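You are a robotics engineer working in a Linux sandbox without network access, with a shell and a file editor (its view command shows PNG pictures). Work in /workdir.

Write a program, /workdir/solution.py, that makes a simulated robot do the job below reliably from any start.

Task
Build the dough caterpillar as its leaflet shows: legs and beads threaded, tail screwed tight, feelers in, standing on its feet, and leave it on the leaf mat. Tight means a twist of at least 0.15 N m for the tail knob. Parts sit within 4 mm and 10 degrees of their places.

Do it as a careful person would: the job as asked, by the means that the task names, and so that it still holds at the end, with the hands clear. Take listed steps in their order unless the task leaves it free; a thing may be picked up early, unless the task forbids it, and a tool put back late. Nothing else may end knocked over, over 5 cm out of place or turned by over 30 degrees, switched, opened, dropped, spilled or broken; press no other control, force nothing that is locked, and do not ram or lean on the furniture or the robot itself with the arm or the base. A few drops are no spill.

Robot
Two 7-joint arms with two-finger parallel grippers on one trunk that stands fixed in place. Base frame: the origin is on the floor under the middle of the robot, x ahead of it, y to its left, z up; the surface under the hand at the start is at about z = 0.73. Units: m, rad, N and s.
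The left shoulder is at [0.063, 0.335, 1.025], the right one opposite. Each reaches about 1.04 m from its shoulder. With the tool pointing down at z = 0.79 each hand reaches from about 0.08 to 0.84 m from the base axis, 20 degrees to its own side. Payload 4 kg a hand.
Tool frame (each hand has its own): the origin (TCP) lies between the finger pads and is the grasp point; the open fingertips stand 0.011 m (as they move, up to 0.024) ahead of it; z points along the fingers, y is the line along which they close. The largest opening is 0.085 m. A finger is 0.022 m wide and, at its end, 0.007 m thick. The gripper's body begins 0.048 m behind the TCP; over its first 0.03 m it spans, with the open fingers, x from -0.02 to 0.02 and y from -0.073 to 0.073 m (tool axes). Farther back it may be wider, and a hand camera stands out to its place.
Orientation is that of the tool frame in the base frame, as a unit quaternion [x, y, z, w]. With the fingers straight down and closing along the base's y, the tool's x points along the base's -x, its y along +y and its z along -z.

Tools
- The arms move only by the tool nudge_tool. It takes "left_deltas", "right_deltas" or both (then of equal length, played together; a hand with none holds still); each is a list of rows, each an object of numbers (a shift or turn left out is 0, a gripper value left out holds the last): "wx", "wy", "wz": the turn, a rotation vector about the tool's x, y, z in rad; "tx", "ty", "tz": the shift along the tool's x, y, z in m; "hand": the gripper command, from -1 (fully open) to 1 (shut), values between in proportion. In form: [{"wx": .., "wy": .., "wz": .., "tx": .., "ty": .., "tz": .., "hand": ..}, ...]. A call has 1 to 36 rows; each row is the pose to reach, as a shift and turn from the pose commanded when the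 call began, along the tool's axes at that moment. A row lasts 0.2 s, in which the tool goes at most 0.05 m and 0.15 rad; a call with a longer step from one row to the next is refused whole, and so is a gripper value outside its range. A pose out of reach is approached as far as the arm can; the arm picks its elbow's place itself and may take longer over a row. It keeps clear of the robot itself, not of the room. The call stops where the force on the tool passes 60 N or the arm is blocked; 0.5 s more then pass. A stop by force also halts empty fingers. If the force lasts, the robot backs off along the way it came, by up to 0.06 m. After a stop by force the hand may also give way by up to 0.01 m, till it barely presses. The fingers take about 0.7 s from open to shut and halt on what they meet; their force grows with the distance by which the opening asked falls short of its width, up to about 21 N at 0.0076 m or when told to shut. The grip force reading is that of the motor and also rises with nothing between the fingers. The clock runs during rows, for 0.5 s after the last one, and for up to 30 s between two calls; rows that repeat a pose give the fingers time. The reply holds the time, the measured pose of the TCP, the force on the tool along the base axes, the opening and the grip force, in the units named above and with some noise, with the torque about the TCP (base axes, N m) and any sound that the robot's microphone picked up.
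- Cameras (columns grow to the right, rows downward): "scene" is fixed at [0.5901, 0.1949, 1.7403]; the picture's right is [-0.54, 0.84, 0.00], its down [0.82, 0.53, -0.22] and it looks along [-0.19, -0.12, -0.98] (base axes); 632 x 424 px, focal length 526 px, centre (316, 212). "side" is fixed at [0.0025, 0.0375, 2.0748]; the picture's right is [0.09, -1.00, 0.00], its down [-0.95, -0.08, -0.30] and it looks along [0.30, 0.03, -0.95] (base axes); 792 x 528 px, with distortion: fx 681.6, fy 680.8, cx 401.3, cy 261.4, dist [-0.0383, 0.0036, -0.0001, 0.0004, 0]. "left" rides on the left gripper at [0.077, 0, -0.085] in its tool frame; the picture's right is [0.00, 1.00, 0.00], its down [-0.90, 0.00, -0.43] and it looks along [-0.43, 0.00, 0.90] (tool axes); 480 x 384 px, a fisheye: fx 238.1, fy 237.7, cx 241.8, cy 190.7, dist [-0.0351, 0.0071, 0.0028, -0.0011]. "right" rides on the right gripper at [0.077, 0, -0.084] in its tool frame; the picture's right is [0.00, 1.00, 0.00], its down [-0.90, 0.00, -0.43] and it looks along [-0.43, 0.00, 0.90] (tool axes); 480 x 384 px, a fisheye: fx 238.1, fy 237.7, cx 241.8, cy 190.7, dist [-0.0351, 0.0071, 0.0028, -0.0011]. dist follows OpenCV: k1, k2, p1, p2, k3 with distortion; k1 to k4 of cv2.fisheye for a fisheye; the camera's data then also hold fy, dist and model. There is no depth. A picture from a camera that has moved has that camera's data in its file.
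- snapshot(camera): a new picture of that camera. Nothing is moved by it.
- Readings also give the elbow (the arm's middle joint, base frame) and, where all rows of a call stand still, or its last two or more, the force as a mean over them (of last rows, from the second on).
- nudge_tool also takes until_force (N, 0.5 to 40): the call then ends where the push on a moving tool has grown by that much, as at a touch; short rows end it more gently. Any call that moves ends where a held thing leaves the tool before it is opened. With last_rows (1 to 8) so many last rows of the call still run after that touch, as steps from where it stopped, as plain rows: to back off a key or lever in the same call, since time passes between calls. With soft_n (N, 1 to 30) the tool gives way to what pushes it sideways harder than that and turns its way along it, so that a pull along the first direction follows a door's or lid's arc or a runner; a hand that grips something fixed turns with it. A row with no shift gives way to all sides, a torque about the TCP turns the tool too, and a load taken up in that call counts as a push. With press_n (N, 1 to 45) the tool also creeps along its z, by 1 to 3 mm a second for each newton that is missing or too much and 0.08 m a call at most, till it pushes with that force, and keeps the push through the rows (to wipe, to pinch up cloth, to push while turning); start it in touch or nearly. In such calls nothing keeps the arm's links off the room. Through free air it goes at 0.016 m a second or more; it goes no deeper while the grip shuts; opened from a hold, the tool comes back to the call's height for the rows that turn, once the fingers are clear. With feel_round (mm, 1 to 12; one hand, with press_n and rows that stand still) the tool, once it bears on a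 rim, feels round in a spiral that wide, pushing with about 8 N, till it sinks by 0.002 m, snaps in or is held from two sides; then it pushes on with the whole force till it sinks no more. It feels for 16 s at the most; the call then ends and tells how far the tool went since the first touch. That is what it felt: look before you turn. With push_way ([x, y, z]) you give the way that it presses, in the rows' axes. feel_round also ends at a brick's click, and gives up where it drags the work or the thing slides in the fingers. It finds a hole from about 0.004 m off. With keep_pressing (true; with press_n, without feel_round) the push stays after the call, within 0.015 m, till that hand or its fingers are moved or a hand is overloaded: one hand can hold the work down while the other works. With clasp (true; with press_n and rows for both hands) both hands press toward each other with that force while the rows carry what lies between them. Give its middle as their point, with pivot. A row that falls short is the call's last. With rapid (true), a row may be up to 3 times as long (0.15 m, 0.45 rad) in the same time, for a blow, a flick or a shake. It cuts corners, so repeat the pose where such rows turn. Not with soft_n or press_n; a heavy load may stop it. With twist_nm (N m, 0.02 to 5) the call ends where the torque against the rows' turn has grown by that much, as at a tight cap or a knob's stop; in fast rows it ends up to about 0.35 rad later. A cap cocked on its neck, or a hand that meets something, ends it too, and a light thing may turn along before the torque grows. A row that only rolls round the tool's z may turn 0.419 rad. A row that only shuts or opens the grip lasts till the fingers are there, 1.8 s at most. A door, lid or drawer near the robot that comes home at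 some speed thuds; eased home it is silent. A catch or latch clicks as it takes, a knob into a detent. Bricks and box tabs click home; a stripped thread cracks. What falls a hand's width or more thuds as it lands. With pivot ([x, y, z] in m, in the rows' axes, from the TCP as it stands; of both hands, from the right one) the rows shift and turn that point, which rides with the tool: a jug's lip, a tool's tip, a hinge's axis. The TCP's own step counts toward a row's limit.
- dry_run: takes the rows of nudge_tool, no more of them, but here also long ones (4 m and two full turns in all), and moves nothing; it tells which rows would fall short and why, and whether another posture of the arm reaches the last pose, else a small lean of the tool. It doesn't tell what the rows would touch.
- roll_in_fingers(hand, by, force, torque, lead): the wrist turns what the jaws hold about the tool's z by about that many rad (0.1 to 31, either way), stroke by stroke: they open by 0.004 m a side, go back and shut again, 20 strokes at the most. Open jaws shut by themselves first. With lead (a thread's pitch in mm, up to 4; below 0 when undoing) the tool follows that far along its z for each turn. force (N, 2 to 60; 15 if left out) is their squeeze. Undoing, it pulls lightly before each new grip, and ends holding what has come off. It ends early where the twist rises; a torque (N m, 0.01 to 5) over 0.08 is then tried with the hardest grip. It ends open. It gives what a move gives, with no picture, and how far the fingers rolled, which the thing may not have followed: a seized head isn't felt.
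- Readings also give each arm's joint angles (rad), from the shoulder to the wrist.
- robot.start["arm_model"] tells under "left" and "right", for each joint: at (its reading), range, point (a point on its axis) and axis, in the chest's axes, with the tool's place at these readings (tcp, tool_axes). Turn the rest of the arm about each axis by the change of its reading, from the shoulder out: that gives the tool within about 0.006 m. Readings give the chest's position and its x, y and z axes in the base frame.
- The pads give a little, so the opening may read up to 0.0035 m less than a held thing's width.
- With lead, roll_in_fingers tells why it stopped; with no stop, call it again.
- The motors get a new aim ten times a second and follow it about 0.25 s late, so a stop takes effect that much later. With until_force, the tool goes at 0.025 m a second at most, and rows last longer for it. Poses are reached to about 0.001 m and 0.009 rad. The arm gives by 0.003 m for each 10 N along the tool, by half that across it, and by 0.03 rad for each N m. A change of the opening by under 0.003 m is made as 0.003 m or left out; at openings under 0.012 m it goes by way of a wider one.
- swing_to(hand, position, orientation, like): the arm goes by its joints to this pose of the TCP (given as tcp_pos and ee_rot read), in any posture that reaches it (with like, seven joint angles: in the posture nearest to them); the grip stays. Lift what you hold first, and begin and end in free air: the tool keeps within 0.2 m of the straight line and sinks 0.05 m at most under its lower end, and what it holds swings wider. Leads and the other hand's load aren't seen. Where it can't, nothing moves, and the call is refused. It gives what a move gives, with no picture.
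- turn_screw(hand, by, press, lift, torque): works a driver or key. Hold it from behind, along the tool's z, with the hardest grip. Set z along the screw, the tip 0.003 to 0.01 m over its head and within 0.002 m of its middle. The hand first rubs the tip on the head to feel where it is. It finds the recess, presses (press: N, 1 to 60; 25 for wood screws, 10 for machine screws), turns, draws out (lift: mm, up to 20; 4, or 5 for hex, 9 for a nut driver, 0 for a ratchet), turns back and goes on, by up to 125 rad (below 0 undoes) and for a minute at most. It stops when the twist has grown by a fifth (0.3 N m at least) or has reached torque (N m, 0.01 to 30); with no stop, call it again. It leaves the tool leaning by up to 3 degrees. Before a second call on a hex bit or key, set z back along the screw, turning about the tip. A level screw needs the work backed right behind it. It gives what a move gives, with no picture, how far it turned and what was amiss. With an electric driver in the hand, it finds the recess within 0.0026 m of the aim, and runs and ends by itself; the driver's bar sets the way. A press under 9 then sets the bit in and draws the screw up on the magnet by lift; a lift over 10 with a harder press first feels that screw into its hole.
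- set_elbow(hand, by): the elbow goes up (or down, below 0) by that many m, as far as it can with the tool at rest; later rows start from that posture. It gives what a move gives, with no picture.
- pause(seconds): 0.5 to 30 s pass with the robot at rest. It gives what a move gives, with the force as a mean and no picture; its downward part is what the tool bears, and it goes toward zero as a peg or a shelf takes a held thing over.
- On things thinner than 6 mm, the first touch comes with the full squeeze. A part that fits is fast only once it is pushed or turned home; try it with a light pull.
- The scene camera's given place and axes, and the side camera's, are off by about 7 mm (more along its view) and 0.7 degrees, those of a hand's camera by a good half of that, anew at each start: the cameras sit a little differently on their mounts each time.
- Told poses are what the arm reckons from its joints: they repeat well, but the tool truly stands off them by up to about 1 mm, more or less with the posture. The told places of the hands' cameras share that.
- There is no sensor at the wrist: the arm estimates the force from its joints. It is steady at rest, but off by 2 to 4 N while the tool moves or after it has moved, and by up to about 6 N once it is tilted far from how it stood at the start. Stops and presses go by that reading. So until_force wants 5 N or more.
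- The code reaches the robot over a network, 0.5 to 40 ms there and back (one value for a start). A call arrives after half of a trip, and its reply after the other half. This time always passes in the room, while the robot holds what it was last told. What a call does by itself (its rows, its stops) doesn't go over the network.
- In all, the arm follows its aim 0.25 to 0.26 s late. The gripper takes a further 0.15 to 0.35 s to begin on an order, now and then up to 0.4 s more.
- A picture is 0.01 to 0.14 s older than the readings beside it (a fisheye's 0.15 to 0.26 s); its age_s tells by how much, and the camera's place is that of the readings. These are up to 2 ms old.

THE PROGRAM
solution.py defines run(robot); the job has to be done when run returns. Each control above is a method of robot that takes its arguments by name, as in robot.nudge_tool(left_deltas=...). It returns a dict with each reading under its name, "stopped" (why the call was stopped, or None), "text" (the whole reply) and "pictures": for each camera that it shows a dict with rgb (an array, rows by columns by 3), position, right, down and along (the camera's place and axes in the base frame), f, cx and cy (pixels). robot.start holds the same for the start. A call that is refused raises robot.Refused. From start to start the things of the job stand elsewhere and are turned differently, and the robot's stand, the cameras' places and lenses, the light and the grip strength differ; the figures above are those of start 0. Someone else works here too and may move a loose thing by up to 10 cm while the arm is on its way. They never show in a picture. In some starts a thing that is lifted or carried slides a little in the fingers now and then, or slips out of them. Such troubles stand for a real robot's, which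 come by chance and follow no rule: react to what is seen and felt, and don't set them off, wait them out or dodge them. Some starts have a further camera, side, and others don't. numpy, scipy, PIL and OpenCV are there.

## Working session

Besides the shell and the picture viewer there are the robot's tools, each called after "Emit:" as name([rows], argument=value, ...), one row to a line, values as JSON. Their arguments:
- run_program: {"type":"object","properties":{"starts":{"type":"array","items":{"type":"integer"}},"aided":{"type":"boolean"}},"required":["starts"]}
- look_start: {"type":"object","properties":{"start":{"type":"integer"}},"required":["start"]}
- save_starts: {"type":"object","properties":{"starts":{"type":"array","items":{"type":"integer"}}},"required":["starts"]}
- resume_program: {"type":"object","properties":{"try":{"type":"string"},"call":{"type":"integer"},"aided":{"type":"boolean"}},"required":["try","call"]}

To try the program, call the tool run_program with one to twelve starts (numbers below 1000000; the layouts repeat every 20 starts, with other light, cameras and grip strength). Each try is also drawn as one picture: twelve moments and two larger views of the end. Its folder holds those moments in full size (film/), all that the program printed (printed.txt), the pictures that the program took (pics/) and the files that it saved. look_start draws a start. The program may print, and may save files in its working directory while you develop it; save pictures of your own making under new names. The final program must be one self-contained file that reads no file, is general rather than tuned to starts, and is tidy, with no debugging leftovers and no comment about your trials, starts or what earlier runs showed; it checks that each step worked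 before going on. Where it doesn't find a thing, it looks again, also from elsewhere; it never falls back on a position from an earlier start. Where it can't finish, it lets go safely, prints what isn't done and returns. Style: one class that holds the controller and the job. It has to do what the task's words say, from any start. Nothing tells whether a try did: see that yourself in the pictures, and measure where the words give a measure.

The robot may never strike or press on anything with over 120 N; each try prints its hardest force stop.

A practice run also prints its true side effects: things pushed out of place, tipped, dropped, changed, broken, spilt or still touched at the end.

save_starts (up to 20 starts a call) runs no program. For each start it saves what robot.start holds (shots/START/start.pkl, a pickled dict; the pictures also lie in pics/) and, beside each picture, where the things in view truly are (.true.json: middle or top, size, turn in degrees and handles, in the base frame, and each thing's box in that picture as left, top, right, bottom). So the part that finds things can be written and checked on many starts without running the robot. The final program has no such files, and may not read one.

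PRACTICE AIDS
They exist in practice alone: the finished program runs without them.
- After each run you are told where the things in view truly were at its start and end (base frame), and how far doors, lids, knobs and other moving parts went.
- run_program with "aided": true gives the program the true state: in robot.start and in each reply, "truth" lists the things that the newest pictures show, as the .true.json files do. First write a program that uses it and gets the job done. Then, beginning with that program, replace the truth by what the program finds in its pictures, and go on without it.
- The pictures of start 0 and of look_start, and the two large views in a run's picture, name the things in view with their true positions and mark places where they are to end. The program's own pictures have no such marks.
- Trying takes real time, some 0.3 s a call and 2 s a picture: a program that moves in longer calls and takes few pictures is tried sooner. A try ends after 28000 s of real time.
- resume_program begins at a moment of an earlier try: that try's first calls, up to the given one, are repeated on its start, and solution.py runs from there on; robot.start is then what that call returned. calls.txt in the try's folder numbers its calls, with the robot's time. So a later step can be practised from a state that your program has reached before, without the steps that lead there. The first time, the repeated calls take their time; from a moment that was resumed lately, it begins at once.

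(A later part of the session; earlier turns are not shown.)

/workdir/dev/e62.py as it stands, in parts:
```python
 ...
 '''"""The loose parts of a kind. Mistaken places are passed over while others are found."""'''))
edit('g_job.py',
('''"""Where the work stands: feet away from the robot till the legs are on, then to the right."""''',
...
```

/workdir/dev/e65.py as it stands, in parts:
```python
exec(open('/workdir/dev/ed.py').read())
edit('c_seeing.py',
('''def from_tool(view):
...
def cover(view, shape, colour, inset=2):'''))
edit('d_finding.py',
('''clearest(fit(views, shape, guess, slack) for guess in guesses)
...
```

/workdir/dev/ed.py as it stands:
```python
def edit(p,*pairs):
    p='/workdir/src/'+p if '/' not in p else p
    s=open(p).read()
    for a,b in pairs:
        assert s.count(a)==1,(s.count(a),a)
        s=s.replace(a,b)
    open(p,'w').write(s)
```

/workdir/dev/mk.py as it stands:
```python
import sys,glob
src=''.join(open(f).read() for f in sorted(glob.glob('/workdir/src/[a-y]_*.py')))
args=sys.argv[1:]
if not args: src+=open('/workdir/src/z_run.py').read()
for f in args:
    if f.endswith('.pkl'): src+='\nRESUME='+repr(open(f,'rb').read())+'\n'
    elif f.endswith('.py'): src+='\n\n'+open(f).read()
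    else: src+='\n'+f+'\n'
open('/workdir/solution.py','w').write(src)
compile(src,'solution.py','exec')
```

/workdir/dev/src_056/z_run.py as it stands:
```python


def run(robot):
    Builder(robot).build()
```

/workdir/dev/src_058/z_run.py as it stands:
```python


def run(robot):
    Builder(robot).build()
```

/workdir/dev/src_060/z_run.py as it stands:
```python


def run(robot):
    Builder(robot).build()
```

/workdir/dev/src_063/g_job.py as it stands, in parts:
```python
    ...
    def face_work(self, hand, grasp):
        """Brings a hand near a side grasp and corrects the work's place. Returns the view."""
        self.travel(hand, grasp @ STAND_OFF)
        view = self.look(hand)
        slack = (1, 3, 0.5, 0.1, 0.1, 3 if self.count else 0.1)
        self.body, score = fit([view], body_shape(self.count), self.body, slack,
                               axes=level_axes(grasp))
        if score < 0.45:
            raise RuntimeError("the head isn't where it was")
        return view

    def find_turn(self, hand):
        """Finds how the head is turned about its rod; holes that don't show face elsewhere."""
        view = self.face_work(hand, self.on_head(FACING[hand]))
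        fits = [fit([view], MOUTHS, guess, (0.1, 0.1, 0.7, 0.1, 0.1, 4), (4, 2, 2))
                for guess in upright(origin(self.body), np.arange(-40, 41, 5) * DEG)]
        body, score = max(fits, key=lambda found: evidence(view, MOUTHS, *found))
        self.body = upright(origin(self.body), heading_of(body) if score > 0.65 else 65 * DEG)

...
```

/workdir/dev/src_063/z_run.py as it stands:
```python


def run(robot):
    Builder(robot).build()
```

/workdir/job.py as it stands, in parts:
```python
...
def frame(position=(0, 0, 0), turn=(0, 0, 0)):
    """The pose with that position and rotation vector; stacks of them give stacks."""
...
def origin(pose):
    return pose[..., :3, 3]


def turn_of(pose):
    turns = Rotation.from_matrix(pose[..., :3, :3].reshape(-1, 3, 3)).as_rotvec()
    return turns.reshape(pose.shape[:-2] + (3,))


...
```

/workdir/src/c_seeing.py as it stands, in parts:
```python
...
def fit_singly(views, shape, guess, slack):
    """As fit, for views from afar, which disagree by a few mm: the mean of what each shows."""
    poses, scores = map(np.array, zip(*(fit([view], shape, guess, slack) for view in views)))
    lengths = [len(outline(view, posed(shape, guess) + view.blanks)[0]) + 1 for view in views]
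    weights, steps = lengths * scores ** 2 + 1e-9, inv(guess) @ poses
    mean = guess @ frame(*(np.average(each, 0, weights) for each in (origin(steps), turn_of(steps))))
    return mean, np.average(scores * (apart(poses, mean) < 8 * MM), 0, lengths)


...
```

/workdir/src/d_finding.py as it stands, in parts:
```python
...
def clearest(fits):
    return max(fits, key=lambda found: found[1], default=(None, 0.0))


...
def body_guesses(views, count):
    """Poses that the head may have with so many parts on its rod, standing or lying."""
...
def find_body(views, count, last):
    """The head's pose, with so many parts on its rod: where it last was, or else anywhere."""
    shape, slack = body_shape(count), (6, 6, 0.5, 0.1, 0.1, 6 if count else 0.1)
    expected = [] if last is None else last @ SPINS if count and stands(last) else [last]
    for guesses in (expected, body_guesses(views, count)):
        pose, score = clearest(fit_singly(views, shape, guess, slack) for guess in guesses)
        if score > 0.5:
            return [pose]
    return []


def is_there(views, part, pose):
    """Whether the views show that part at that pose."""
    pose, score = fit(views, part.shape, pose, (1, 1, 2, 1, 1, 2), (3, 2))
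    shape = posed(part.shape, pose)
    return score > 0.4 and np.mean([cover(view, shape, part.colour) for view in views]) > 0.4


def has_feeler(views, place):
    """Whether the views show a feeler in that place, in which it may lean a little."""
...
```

View /workdir/v/a.png

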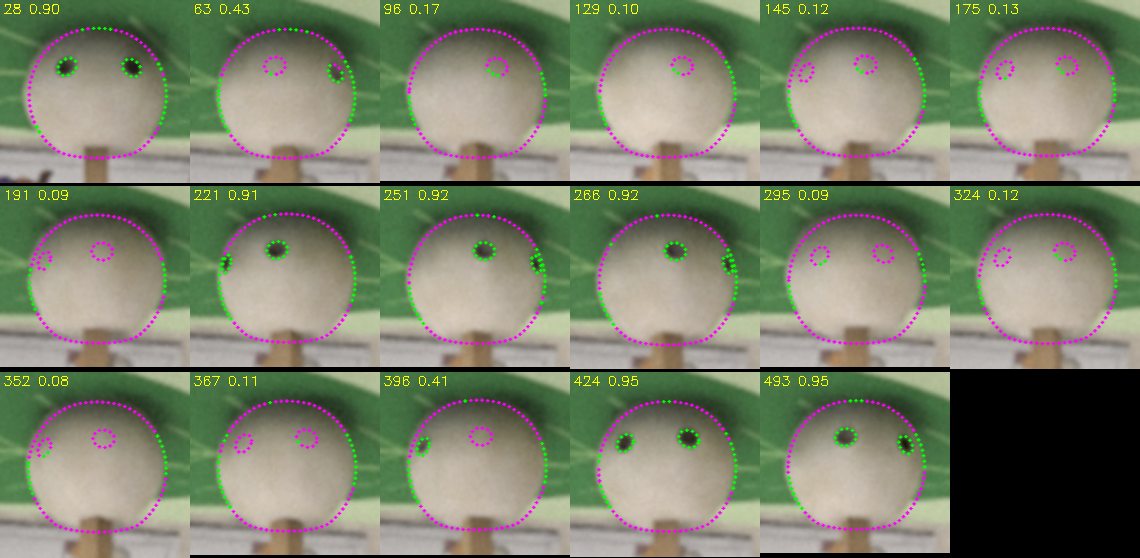

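```bash
cd /workdir && cat > dev/e66.py <<'EOF'
exec(open('/workdir/dev/ed.py').read())
edit('c_seeing.py',
('''    mean = guess @ frame(*(np.average(each, 0, weights) for each in (origin(steps), turn_of(steps))))
''','''    mean = guess @ frame(*np.average([origin(steps), turn_of(steps)], 1, weights))
'''))
edit('d_finding.py',
('''    """The head's pose, with so many parts on its rod: where it last was, or else anywhere."""''',
 '''    """The head's pose, with so many parts on its rod; where it last was, it is a bit likelier."""'''),
('''    for guesses in (expected, body_guesses(views, count)):
        pose, score = clearest(fit_singly(views, shape, guess, slack) for guess in guesses)
        if score > 0.5:
            return [pose]
    return []
''','''    (kept, steady), anew = (clearest(fit_singly(views, shape, guess, slack) for guess in guesses)
                            for guesses in (expected, body_guesses(views, count)))
    pose, score = clearest([(kept, steady + 0.06), anew])
    return [pose] if score > 0.5 else []
'''),
('''part.colour) for view in views]) > 0.4


def has_feeler''','''part.colour) for view in views]) > 0.3


def has_feeler'''))
edit('g_job.py',
('''        if score < 0.45:
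            raise RuntimeError("the head isn't''','''        if score < 0.3:
            raise RuntimeError("the head isn't'''),
('(0.1, 0.1, 0.7, 0.1, 0.1, 4), (4, 2, 2))','(0.3, 0.3, 1.5, 0.1, 0.1, 4), (5, 3, 2, 2))'))
EOF
python3 dev/e66.py && (python3 dev/t80.py 063_start77 > v/o1.txt 2>&1 &  python3 dev/t80.py 063_start80 > v/o2.txt 2>&1; wait); cat v/o1.txt v/o2.txt | cut -c1-120; python3 dev/mk.py dev/d2.py
```

```text
77 20 old 0.72 new 0.82 0.1s [519.  87.] 0 there raw (0.06, 0.03) aligned (0.05, 0.03) -> 0
77 55 old 0.82 new 0.90 0.2s [491. 104.] 0 there raw (0.09, 0.06) aligned (0.08, 0.08) -> 0
77 73 old 0.84 new 0.91 0.1s [491. 104.] 0 there raw (0.12, 0.08) aligned (0.1, 0.07) -> 0
77 122 old 0.77 new 0.82 0.2s [491. 104.] 0 there raw (0.74, 0.57) aligned (0.74, 0.54) -> 1
77 150 old 0.82 new 0.85 0.9s [491. 105.] 0 there raw (0.07, 0.07) aligned (0.07, 0.06) -> 1
77 154 old 0.81 new 0.85 0.9s [491. 104.] 0 there raw (0.07, 0.06) aligned (0.07, 0.06) -> 1
77 204 old 0.77 new 0.81 0.9s [491. 104.] 0 there raw (0.84, 0.9) aligned (0.82, 0.88) -> 2
77 253 old 0.65 new 0.69 1.0s [491. 104.] 1 there raw (0.84, 0.95) aligned (0.84, 0.93) -> 3
77 282 old 0.77 new 0.79 1.1s [492. 103.] 1 there raw (0.12, 0.09) aligned (0.12, 0.11) -> 3
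77 327 old 0.71 new 0.76 1.1s [491. 104.] 1 there raw (0.7, 0.62) aligned (0.73, 0.57) -> 4
77 372 old 0.65 new 0.68 1.6s [491. 103.] 1 there raw (0.78, 0.91) aligned (0.79, 0.92) -> 5
77 419 old 0.70 new 0.73 1.7s [491. 104.] 1 there raw (0.81, 0.89) aligned (0.8, 0.87) -> 6
77 441 old 0.78 new 0.81 1.8s [491. 103.] 1 there raw (0.11, 0.02) aligned (0.18, 0.02) -> 6
77 445 old 0.79 new 0.81 1.8s [491. 103.] 1 there raw (0.12, 0.02) aligned (0.13, 0.02) -> 6
77 487 old 0.71 new 0.75 1.8s [491. 104.] 1 there raw (0.71, 0.8) aligned (0.72, 0.79) -> 7
77 506 old 0.68 new 0.70 2.2s [492. 104.] -86 there raw (0.05, 0.0) aligned (0.05, 0.0) -> 7
77 528 old 0.67 new 0.71 2.3s [491. 104.] -86 there raw (0.06, 0.0) aligned (0.05, 0.0) -> 7
77 532 old 0.66 new 0.70 2.3s [491. 104.] -86 there raw (0.06, 0.0) aligned (0.05, 0.0) -> 7
77 554 old 0.68 new 0.70 2.3s [491. 104.] -86 there raw (0.07, 0.0) aligned (0.08, 0.0) -> 7
77 558 old 0.67 new 0.70 2.3s [491. 104.] -87 there raw (0.05, 0.0) aligned (0.05, 0.0) -> 7
77 603 old 0.54 new 0.57 2.3s [492. 104.] -86 there raw (0.84, 0.91) aligned (0.84, 0.91) -> 8
77 642 old 0.61 new 0.64 2.5s [491. 104.] -86 there raw (0.62, 0.87) aligned (0.61, 0.87) -> 9
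77 714 old 0.69 new 0.71 3.0s [491. 104.] -88 there raw (0.87, 1.0) aligned (0.88, 0.95) -> 9
77 737 old 0.70 new 0.75 2.9s [534. 162.] -90 feelers raw [0, 0] aligned [0, 0] -> 9
77 783 old 0.71 new 0.75 1.7s [534. 162.] -90 feelers raw [0, 1] aligned [0, 1] -> 9
77 821 old 0.67 new 0.72 1.7s [534. 162.] -90 feelers raw [1, 1] aligned [1, 1] -> 9
80 18 old 0.84 new 0.89 0.1s [524.  -3.] -0 there raw (0.06, 0.04) aligned (0.06, 0.05) -> 0
80 52 old 0.79 new 0.89 0.2s [492. 104.] -0 there raw (0.1, 0.06) aligned (0.09, 0.05) -> 0
80 70 old 0.79 new 0.88 0.2s [492. 104.] -0 there raw (0.11, 0.06) aligned (0.11, 0.06) -> 0
80 105 old 0.79 new 0.88 0.2s [492. 104.] -0 there raw (0.1, 0.06) aligned (0.1, 0.07) -> 0
80 136 old 0.77 new 0.88 0.2s [492. 104.] -0 there raw (0.1, 0.07) aligned (0.09, 0.08) -> 0
80 183 old 0.72 new 0.81 0.2s [492. 104.] -0 there raw (0.71, 0.46) aligned (0.75, 0.46) -> 1
80 206 old 0.76 new 0.83 0.9s [492. 104.] 0 there raw (0.07, 0.07) aligned (0.09, 0.07) -> 1
80 210 old 0.76 new 0.84 0.9s [492. 104.] -0 there raw (0.08, 0.07) aligned (0.09, 0.07) -> 1
80 236 old 0.78 new 0.86 0.9s [492. 104.] -0 there raw (0.07, 0.07) aligned (0.09, 0.07) -> 1
80 241 old 0.78 new 0.84 0.9s [492. 104.] -0 there raw (0.07, 0.07) aligned (0.09, 0.07) -> 1
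80 289 old 0.71 new 0.79 0.9s [493. 104.] 0 there raw (0.82, 0.86) aligned (0.81, 0.86) -> 2
80 337 old 0.63 new 0.72 1.0s [492. 104.] -0 there raw (0.83, 0.91) aligned (0.82, 0.91) -> 3
80 370 old 0.73 new 0.82 1.1s [493. 104.] 1 there raw (0.11, 0.03) aligned (0.08, 0.03) -> 3
80 414 old 0.67 new 0.78 1.1s [493. 104.] 1 there raw (0.71, 0.53) aligned (0.73, 0.56) -> 4
80 459 old 0.62 new 0.70 1.5s [493. 104.] 0 there raw (0.79, 0.91) aligned (0.79, 0.91) -> 5
80 485 old 0.74 new 0.81 1.6s [493. 104.] 0 there raw (0.05, 0.07) aligned (0.06, 0.07) -> 5
80 489 old 0.73 new 0.80 1.6s [493. 104.] 0 there raw (0.05, 0.07) aligned (0.06, 0.07) -> 5
80 534 old 0.67 new 0.74 1.6s [493. 104.] 1 there raw (0.77, 0.89) aligned (0.78, 0.89) -> 6
80 575 old 0.67 new 0.73 1.7s [493. 105.] 0 there raw (0.69, 0.8) aligned (0.72, 0.78) -> 7
80 594 old 0.66 new 0.71 2.3s [492. 105.] -89 there raw (0.05, 0.0) aligned (0.04, 0.0) -> 7
80 616 old 0.68 new 0.72 2.3s [492. 105.] -88 there raw (0.04, 0.0) aligned (0.03, 0.0) -> 7
80 620 old 0.68 new 0.72 2.3s [492. 105.] -88 there raw (0.05, 0.0) aligned (0.04, 0.0) -> 7
80 664 old 0.54 new 0.57 2.3s [492. 105.] -86 there raw (0.75, 0.9) aligned (0.8, 0.93) -> 8
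80 701 old 0.63 new 0.65 2.5s [492. 105.] -86 there raw (0.57, 0.76) aligned (0.58, 0.76) -> 9
80 776 old 0.66 new 0.72 3.3s [492. 105.] -89 there raw (0.71, 0.83) aligned (0.77, 0.85) -> 9
80 799 old 0.71 new 0.74 2.9s [536. 161.] -90 feelers raw [0, 0] aligned [0, 0] -> 9
80 837 old 0.71 new 0.73 1.7s [536. 161.] -90 feelers raw [0, 1] aligned [0, 1] -> 9
80 875 old 0.70 new 0.73 1.7s [536. 161.] -90 feelers raw [1, 1] aligned [1, 1] -> 9
```

Emit:
run_program(starts=[76,82])

```text
start 76: the program ran to its end; ended at 1626 s after 909 calls; force stops 0; side effects: none; picture: runs/065_start76/film.png
truly, at the start (base frame, m): leaf mat top [0.535, 0.04, 0.732], turned -90.0 degrees; caterpillar head middle [0.503, 0.014, 0.864], turned 10.0 degrees; leg piece middle [0.364, 0.091, 0.735], turned -16.0 degrees; dough bead middle [0.361, -0.034, 0.748], turned 76.0 degrees; dough bead middle [0.437, 0.336, 0.748], turned 76.0 degrees; leg piece middle [0.337, -0.201, 0.735], turned 18.0 degrees; dough bead middle [0.352, -0.116, 0.748], turned 96.0 degrees; dough bead middle [0.373, 0.203, 0.748], turned 91.0 degrees; leg piece middle [0.349, 0.343, 0.735], turned 145.0 degrees; dough bead middle [0.464, -0.238, 0.748], turned 83.0 degrees; feeler middle [0.544, 0.356, 0.765], turned 70.0 degrees; feeler middle [0.528, 0.311, 0.765], turned 70.0 degrees; tail knob middle [0.534, -0.221, 0.747], turned -64.0 degrees; door lever middle [0.089, 0.522, 1.021], turned to -0.0 degrees (shut 0.0, open 40.0); feeler block middle [0.536, 0.334, 0.741], turned -110.0 degrees
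truly, at the end (base frame, m): leaf mat top [0.535, 0.04, 0.732], turned -90.0 degrees; caterpillar head middle [0.538, 0.047, 0.765], turned 180.0 degrees; leg piece middle [0.537, 0.133, 0.756], turned 48.0 degrees; dough bead middle [0.537, 0.111, 0.764], turned 0.0 degrees; dough bead middle [0.537, 0.075, 0.764], turned 0.0 degrees; leg piece middle [0.538, -0.03, 0.756], turned -108.0 degrees; dough bead middle [0.537, 0.029, 0.764], turned 0.0 degrees; dough bead middle [0.538, -0.007, 0.764], turned -180.0 degrees; leg piece middle [0.538, 0.052, 0.756], turned -86.0 degrees; dough bead middle [0.538, -0.053, 0.764], turned -180.0 degrees; feeler middle [0.551, 0.161, 0.803], turned 1.0 degrees; feeler middle [0.527, 0.161, 0.803], turned 60.0 degrees; tail knob middle [0.539, -0.088, 0.765], turned 0.0 degrees; feeler block middle [0.535, 0.334, 0.741], turned -110.0 degrees; heart middle [0.467, -0.383, 0.739], turned -80.0 degrees; door lever middle [0.089, 0.522, 1.021], turned to -0.0 degrees (shut 0.0, open 40.0)
truly, parts that move: door lever turns from 0 (shut) to 40 (open) degrees: -0 at the start, -0 to -0 on the way, -0 at the end; gift box left inner wall turns from 90 (shut) to 0 (open) degrees: 0 at the start, 0 to 0 on the way, 0 at the end
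[212s c118] Setback: the right hand doesn't get hold of its part.
[343s c198] Setback: the right hand has lost its part.
[403s c223] Setback: the left hand met something on its way to a grasp.
[658s c368] Setback: the right hand doesn't get hold of its part.
[718s c394] Setback: the right hand met something on its way to a grasp.
[777s c419] Setback: the right hand met something on its way to a grasp.
[994s c547] Setback: the left hand met something on its way to a grasp.
[1626s c909] The caterpillar is built and stands on the mat.

start 82: the program ran to its end; ended at 1432 s after 799 calls; force stops 0; side effects: none; picture: runs/065_start82/film.png
truly, at the start (base frame, m): leaf mat top [0.535, 0.04, 0.732], turned -90.0 degrees; caterpillar head middle [0.541, 0.08, 0.864], turned -8.0 degrees; leg piece middle [0.334, 0.08, 0.735], turned -29.0 degrees; dough bead middle [0.357, -0.003, 0.748], turned 88.0 degrees; dough bead middle [0.479, 0.336, 0.748], turned 81.0 degrees; leg piece middle [0.375, -0.221, 0.735], turned 36.0 degrees; dough bead middle [0.356, -0.12, 0.748], turned 98.0 degrees; dough bead middle [0.338, 0.176, 0.748], turned 116.0 degrees; leg piece middle [0.394, 0.342, 0.735], turned -177.0 degrees; dough bead middle [0.479, -0.215, 0.748], turned 120.0 degrees; feeler middle [0.584, 0.366, 0.765], turned 56.0 degrees; feeler middle [0.557, 0.326, 0.765], turned 56.0 degrees; tail knob middle [0.632, -0.224, 0.747], turned -92.0 degrees; door lever middle [0.088, 0.522, 1.021], turned to -0.0 degrees (shut 0.0, open 40.0); feeler block middle [0.57, 0.346, 0.741], turned -124.0 degrees; dough caterpillar leaflet middle [0.768, 0.087, 0.863], turned -92.0 degrees
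truly, at the end (base frame, m): leaf mat top [0.535, 0.04, 0.732], turned -90.0 degrees; caterpillar head middle [0.535, 0.05, 0.765], turned 0.0 degrees; leg piece middle [0.534, 0.136, 0.756], turned 85.0 degrees; dough bead middle [0.535, 0.113, 0.764], turned 0.0 degrees; dough bead middle [0.535, -0.05, 0.764], turned 0.0 degrees; leg piece middle [0.535, 0.054, 0.756], turned 91.0 degrees; dough bead middle [0.535, 0.032, 0.764], turned 0.0 degrees; dough bead middle [0.535, -0.004, 0.764], turned 0.0 degrees; leg piece middle [0.535, -0.027, 0.756], turned 105.0 degrees; dough bead middle [0.535, 0.077, 0.764], turned 0.0 degrees; feeler middle [0.544, 0.164, 0.803], turned 0.0 degrees; feeler middle [0.523, 0.164, 0.803], turned 60.0 degrees; tail knob middle [0.535, -0.085, 0.765], turned -180.0 degrees; feeler block middle [0.571, 0.345, 0.741], turned -124.0 degrees; heart middle [0.467, -0.383, 0.739], turned -80.0 degrees; door lever middle [0.088, 0.522, 1.021], turned to -0.0 degrees (shut 0.0, open 40.0)
truly, parts that move: door lever turns from 0 (shut) to 40 (open) degrees: -0 at the start, -0 to -0 on the way, -0 at the end
[283s c161] Setback: the right hand doesn't get hold of its part.
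[573s c347] Setback: the right hand doesn't get hold of its part.
[624s c377] Setback: the right hand doesn't get hold of its part.
[908s c542] Setback: the left hand doesn't get hold of its part.
[1432s c799] The caterpillar is built and stands on the mat.
```

```bash
cd /workdir; for d in runs/065_start76 runs/065_start82; do echo $d; grep SURVEY $d/log.txt | sed -n '1p;$p' | cut -c1-60; grep -E "plan (blue|orange|red) .*to \[4[89].* 10[0-9][0-9]|force \[|ease_|Setback|lost" $d/log.txt | awk '/plan/{p=$0;next}{if(p)print p;p="";print}' | cut -c1-190; done
```

```text
runs/065_start76
SURVEY [29s c18] 19:06:24 count 0 body [505.32  12.66 753.01
SURVEY [1626s c909] 20:02:29 count 9 body [538.02 158.86 767
      force [141s c74] right 26.37 0.0279
      force [212s c118] right 0.5 0.0403
PRINT [212s c118] Setback: the right hand doesn't get hold of its part.
      force [260s c148] right 1.43 0.0399
      grip [327s c187] right ease_over 0.0412 -> 0.0424 0.1
      force [333s c192] right 1.67 0.0424
PRINT [343s c198] Setback: the right hand has lost its part.
      grip [400s c222] left ease_over 0.0412 -> 0.0424 0.1
      [403s c223] nudge_tool ease_in<ease_over left [0.4391, 0.3351, 0.7594] F [0.4, 1.5, 2.5] w 0.0403 ['stopped in row 9 (left hand): the force on the tool changed by as much as was asked;
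PRINT [403s c223] Setback: the left hand met something on its way to a grasp.
['build', 'thread', 'bring', 'put_by', 'fetch', 'pick_up', 'ease_over', 'ease_in']
      grip [462s c247] left ease_over 0.0412 -> 0.0424 0.0
      force [469s c252] left 1.0 0.0412
      grip [514s c278] right ease_over 0.0412 -> 0.0424 0.2
      force [521s c283] right 1.17 0.0416
      force [588s c324] left 27.07 0.0279
      grip [652s c363] right ease_over 0.0412 -> 0.0424 0.1
      force [658s c368] right 0.77 0.0403
PRINT [658s c368] Setback: the right hand doesn't get hold of its part.
      [718s c394] nudge_tool ease_in<ease_over right [0.3534, -0.1128, 0.774] F [0.2, -2.6, 0.3] w 0.0397 ['stopped in row 7 (right hand): the force on the tool changed by as much as was ask
PRINT [718s c394] Setback: the right hand met something on its way to a grasp.
['build', 'thread', 'bring', 'put_by', 'fetch', 'pick_up', 'ease_over', 'ease_in']
      [777s c419] nudge_tool ease_in<ease_over right [0.3543, -0.1137, 0.774] F [-0.9, -0.9, 0.7] w 0.0399 ['stopped in row 6 (right hand): the force on the tool changed by as much as was as
PRINT [777s c419] Setback: the right hand met something on its way to a grasp.
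['build', 'thread', 'bring', 'put_by', 'fetch', 'pick_up', 'ease_over', 'ease_in']
      grip [831s c443] right ease_over 0.0407 -> 0.042 0.0
      force [837s c448] right 1.27 0.0399
      force [892s c478] right 1.0 0.0403
      grip [930s c503] right ease_over 0.0412 -> 0.0424 0.0
      force [936s c508] right 1.27 0.0403
      [994s c547] nudge_tool ease_in<ease_over left [0.3749, 0.2125, 0.7726] F [1.8, 1.9, 2.9] w 0.0403 ['stopped in row 7 (left hand): the force on the tool changed by as much as was asked;
PRINT [994s c547] Setback: the left hand met something on its way to a grasp.
['build', 'thread', 'bring', 'fetch', 'pick_up', 'ease_over', 'ease_in']
      grip [1031s c571] left ease_over 0.0412 -> 0.0424 0.0
      force [1037s c576] left 1.13 0.0407
      force [1093s c616] right 26.77 0.0279
      force [1178s c675] right 1.73 0.0393
      force [1237s c715] right 26.97 0.0319
      force [1541s c849] left 16.93 0.0147
      force [1598s c886] left 17.17 0.0147
runs/065_start82
SURVEY [30s c18] 19:06:25 count 0 body [542.15  80.05 753.  
SURVEY [1432s c799] 19:56:43 count 9 body [535.6  162.72 765
      force [144s c74] right 21.7 0.0281
      force [217s c118] right 1.57 0.0408
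      grip [277s c156] right ease_over 0.0412 -> 0.0424 0.1
      force [283s c161] right 0.8 0.0421
PRINT [283s c161] Setback: the right hand doesn't get hold of its part.
      force [329s c191] right 1.87 0.0405
      force [390s c231] right 21.67 0.0281
      force [437s c259] right 21.83 0.0281
      force [503s c303] right 1.0 0.0405
      grip [566s c342] right ease_over 0.0412 -> 0.0424 0.1
      force [573s c347] right 0.53 0.0421
PRINT [573s c347] Setback: the right hand doesn't get hold of its part.
      grip [617s c372] right ease_over 0.0407 -> 0.0421 0.1
      force [624s c377] right 0.6 0.0413
PRINT [624s c377] Setback: the right hand doesn't get hold of its part.
      force [688s c407] right 1.53 0.0397
      force [751s c448] left 22.0 0.0281
      force [814s c480] left 21.73 0.0281
      force [908s c542] left 0.03 0.04
PRINT [908s c542] Setback: the left hand doesn't get hold of its part.
      grip [945s c566] left ease_over 0.0407 -> 0.0421 0.0
      force [952s c571] left 1.33 0.0413
      force [1011s c611] right 21.9 0.0321
      force [1347s c739] left 21.83 0.0149
      force [1404s c776] left 21.63 0.014
```

```bash
cd /workdir && for d in runs/063_* runs/065_* runs/060_*; do echo -n "$d "; ls -l --time-style=+%H:%M:%S $d/solution.py $d/printed.txt $d/film.png | awk '{printf "%s ",$6}'; ls -l --time-style=+%H:%M:%S $d/pics/*.png 2>/dev/null| awk '{print $6}' | sort | sed -n '1p;$p' | tr '\n' ' '; echo; done; for d in runs/065_start76 runs/059_start64; do echo $d; grep SURVEY $d/log.txt | awk '{print $2,$3,$4}' | tr '\n' ';'; echo; done; uptime; ps aux --sort=-%cpu | head -5
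```

```text
runs/063_start74 00:00:00 18:41:57 18:01:14 00:00:00 00:00:00 
runs/063_start75 00:00:00 18:37:59 18:00:43 00:00:00 00:00:00 
runs/063_start76 00:00:00 18:46:30 18:00:09 00:00:00 00:00:00 
runs/063_start77 00:00:00 18:41:55 18:00:08 00:00:00 00:00:00 
runs/063_start78 00:00:00 18:43:05 18:00:44 00:00:00 00:00:00 
runs/063_start79 00:00:00 18:46:09 18:00:08 00:00:00 00:00:00 
runs/063_start80 00:00:00 18:44:22 18:00:09 00:00:00 00:00:00 
runs/063_start81 00:00:00 18:47:14 18:00:43 00:00:00 00:00:00 
runs/063_start82 00:00:00 18:45:27 18:00:41 00:00:00 00:00:00 
runs/063_start83 00:00:00 18:40:55 18:01:18 00:00:00 00:00:00 
runs/065_start76 00:00:00 20:02:29 19:05:51 00:00:00 00:00:00 
runs/065_start82 00:00:00 19:56:43 19:05:51 00:00:00 00:00:00 
runs/060_start68 00:00:00 17:17:56 16:31:09 00:00:00 00:00:00 
runs/060_start69 00:00:00 17:18:52 16:30:43 00:00:00 00:00:00 
runs/060_start70 00:00:00 17:12:58 16:30:44 00:00:00 00:00:00 
runs/060_start71 00:00:00 16:58:48 16:30:43 00:00:00 00:00:00 
runs/060_start72 00:00:00 17:09:56 16:31:07 00:00:00 00:00:00 
runs/060_start73 00:00:00 17:13:30 16:30:44 00:00:00 00:00:00 
runs/065_start76
[29s c18] 19:06:24;[83s c45] 19:07:22;[114s c59] 19:07:54;[185s c101] 19:09:35;[225s c126] 19:10:30;[228s c130] 19:10:36;[304s c175] 19:12:19;[353s c206] 19:13:18;[356s c210] 19:13:24;[412s c231] 19:15:08;[416s c235] 19:15:16;[487s c265] 19:16:45;[563s c310] 19:18:06;[631s c351] 19:19:23;[672s c377] 19:20:03;[676s c381] 19:20:09;[728s c402] 19:21:12;[732s c406] 19:21:18;[786s c427] 19:22:36;[790s c431] 19:22:45;[854s c461] 19:24:39;[908s c491] 19:26:14;[971s c534] 19:28:17;[1004s c555] 19:29:05;[1008s c559] 19:29:14;[1071s c602] 19:31:14;[1124s c642] 19:32:57;[1156s c661] 19:33:58;[1210s c701] 19:35:39;[1261s c737] 19:37:13;[1266s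 c741] 19:37:24;[1463s c813] 19:56:50;[1512s c835] 19:59:03;[1566s c872] 20:00:40;[1626s c909] 20:02:29;
runs/059_start64
[22s c17] 16:10:16;
 20:04:48 up 23:06,  0 users,  load average: 0.32, 0.18, 0.12
USER       PID %CPU %MEM    VSZ   RSS TTY      STAT START   TIME COMMAND
agent    16757  4.3  0.0   5808  3084 ?        S    20:04   0:00 bash /dev/fd/3
root     10410  0.5  0.0      0     0 ?        I    12:09   2:39 [kdamond.0]
root         1  0.4  0.3  67380 15440 ?        S<Ll Dec26   5:40 /process_api --firecracker-init --addr 0.0.0.0:2024 --max-ws-buffer-size 32768 --block-local-connections --log-vsock-port 5002 --control-vsock-port 5001 --listen-vsock-port 2024 --tcp-readiness-only --auth-required
```

```bash
cd /workdir && python3 dev/mk.py && python3 -m py_compile solution.py && awk 'length>100{print FILENAME": "FNR": "length}' solution.py; diff dev/final_063.txt solution.py; cp solution.py dev/final_066.txt; rm -rf dev/src_066; cp -r src dev/src_066
```

```text
294a295,298
> def displaced(view, by):
>     return Record(**{**vars(view), "pose": by @ view.pose, "blanks": posed(view.blanks, by)})
> 
> 
297,298c301
<     back = inv(view.tool)
<     return Record(**{**vars(view), "pose": back @ view.pose, "blanks": posed(view.blanks, back)})
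---
>     return displaced(view, inv(view.tool))
464a468,482
> def fit_singly(views, shape, guess, slack):
>     """As fit, for views from afar, which disagree by a few mm: the mean of what each shows."""
>     poses, scores = map(np.array, zip(*(fit([view], shape, guess, slack) for view in views)))
>     lengths = [len(outline(view, posed(shape, guess) + view.blanks)[0]) + 1 for view in views]
>     weights, steps = lengths * scores ** 2 + 1e-9, inv(guess) @ poses
>     mean = guess @ frame(*np.average([origin(steps), turn_of(steps)], 1, weights))
>     return mean, np.average(scores * (apart(poses, mean) < 8 * MM), 0, lengths)
> 
> 
> def aligned(view, shape, pose):
>     """The view, shifted by the little that it takes to show a shape just at that pose."""
>     seen, score = fit([view], shape, pose, (3, 3, 0.1, 0.1, 0.1, 0.1))
>     return displaced(view, frame(origin(pose) - origin(seen))) if score > 0.5 else view
> 
> 
563c581
<     """The head's pose, with so many parts on its rod: where it last was, or else anywhere."""
---
>     """The head's pose, with so many parts on its rod; where it last was, it is a bit likelier."""
566,570c584,587
<     for guesses in (expected, body_guesses(views, count)):
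<         pose, score = clearest(fit(views, shape, guess, slack) for guess in guesses)
<         if score > 0.5:
<             return [pose]
<     return []
---
>     (kept, steady), anew = (clearest(fit_singly(views, shape, guess, slack) for guess in guesses)
>                             for guesses in (expected, body_guesses(views, count)))
>     pose, score = clearest([(kept, steady + 0.06), anew])
>     return [pose] if score > 0.5 else []
577c594
<     return score > 0.4 and np.mean([cover(view, shape, part.colour) for view in views]) > 0.4
---
>     return score > 0.4 and np.mean([cover(view, shape, part.colour) for view in views]) > 0.3
998a1016
>         self.views = [aligned(view, body_shape(self.count), body) for view in self.views]
1297c1315
<         if score < 0.45:
---
>         if score < 0.3:
1304c1322
<         fits = [fit([view], MOUTHS, guess, (0.1, 0.1, 0.7, 0.1, 0.1, 4), (4, 2, 2))
---
>         fits = [fit([view], MOUTHS, guess, (0.3, 0.3, 1.5, 0.1, 0.1, 4), (5, 3, 2, 2))
```

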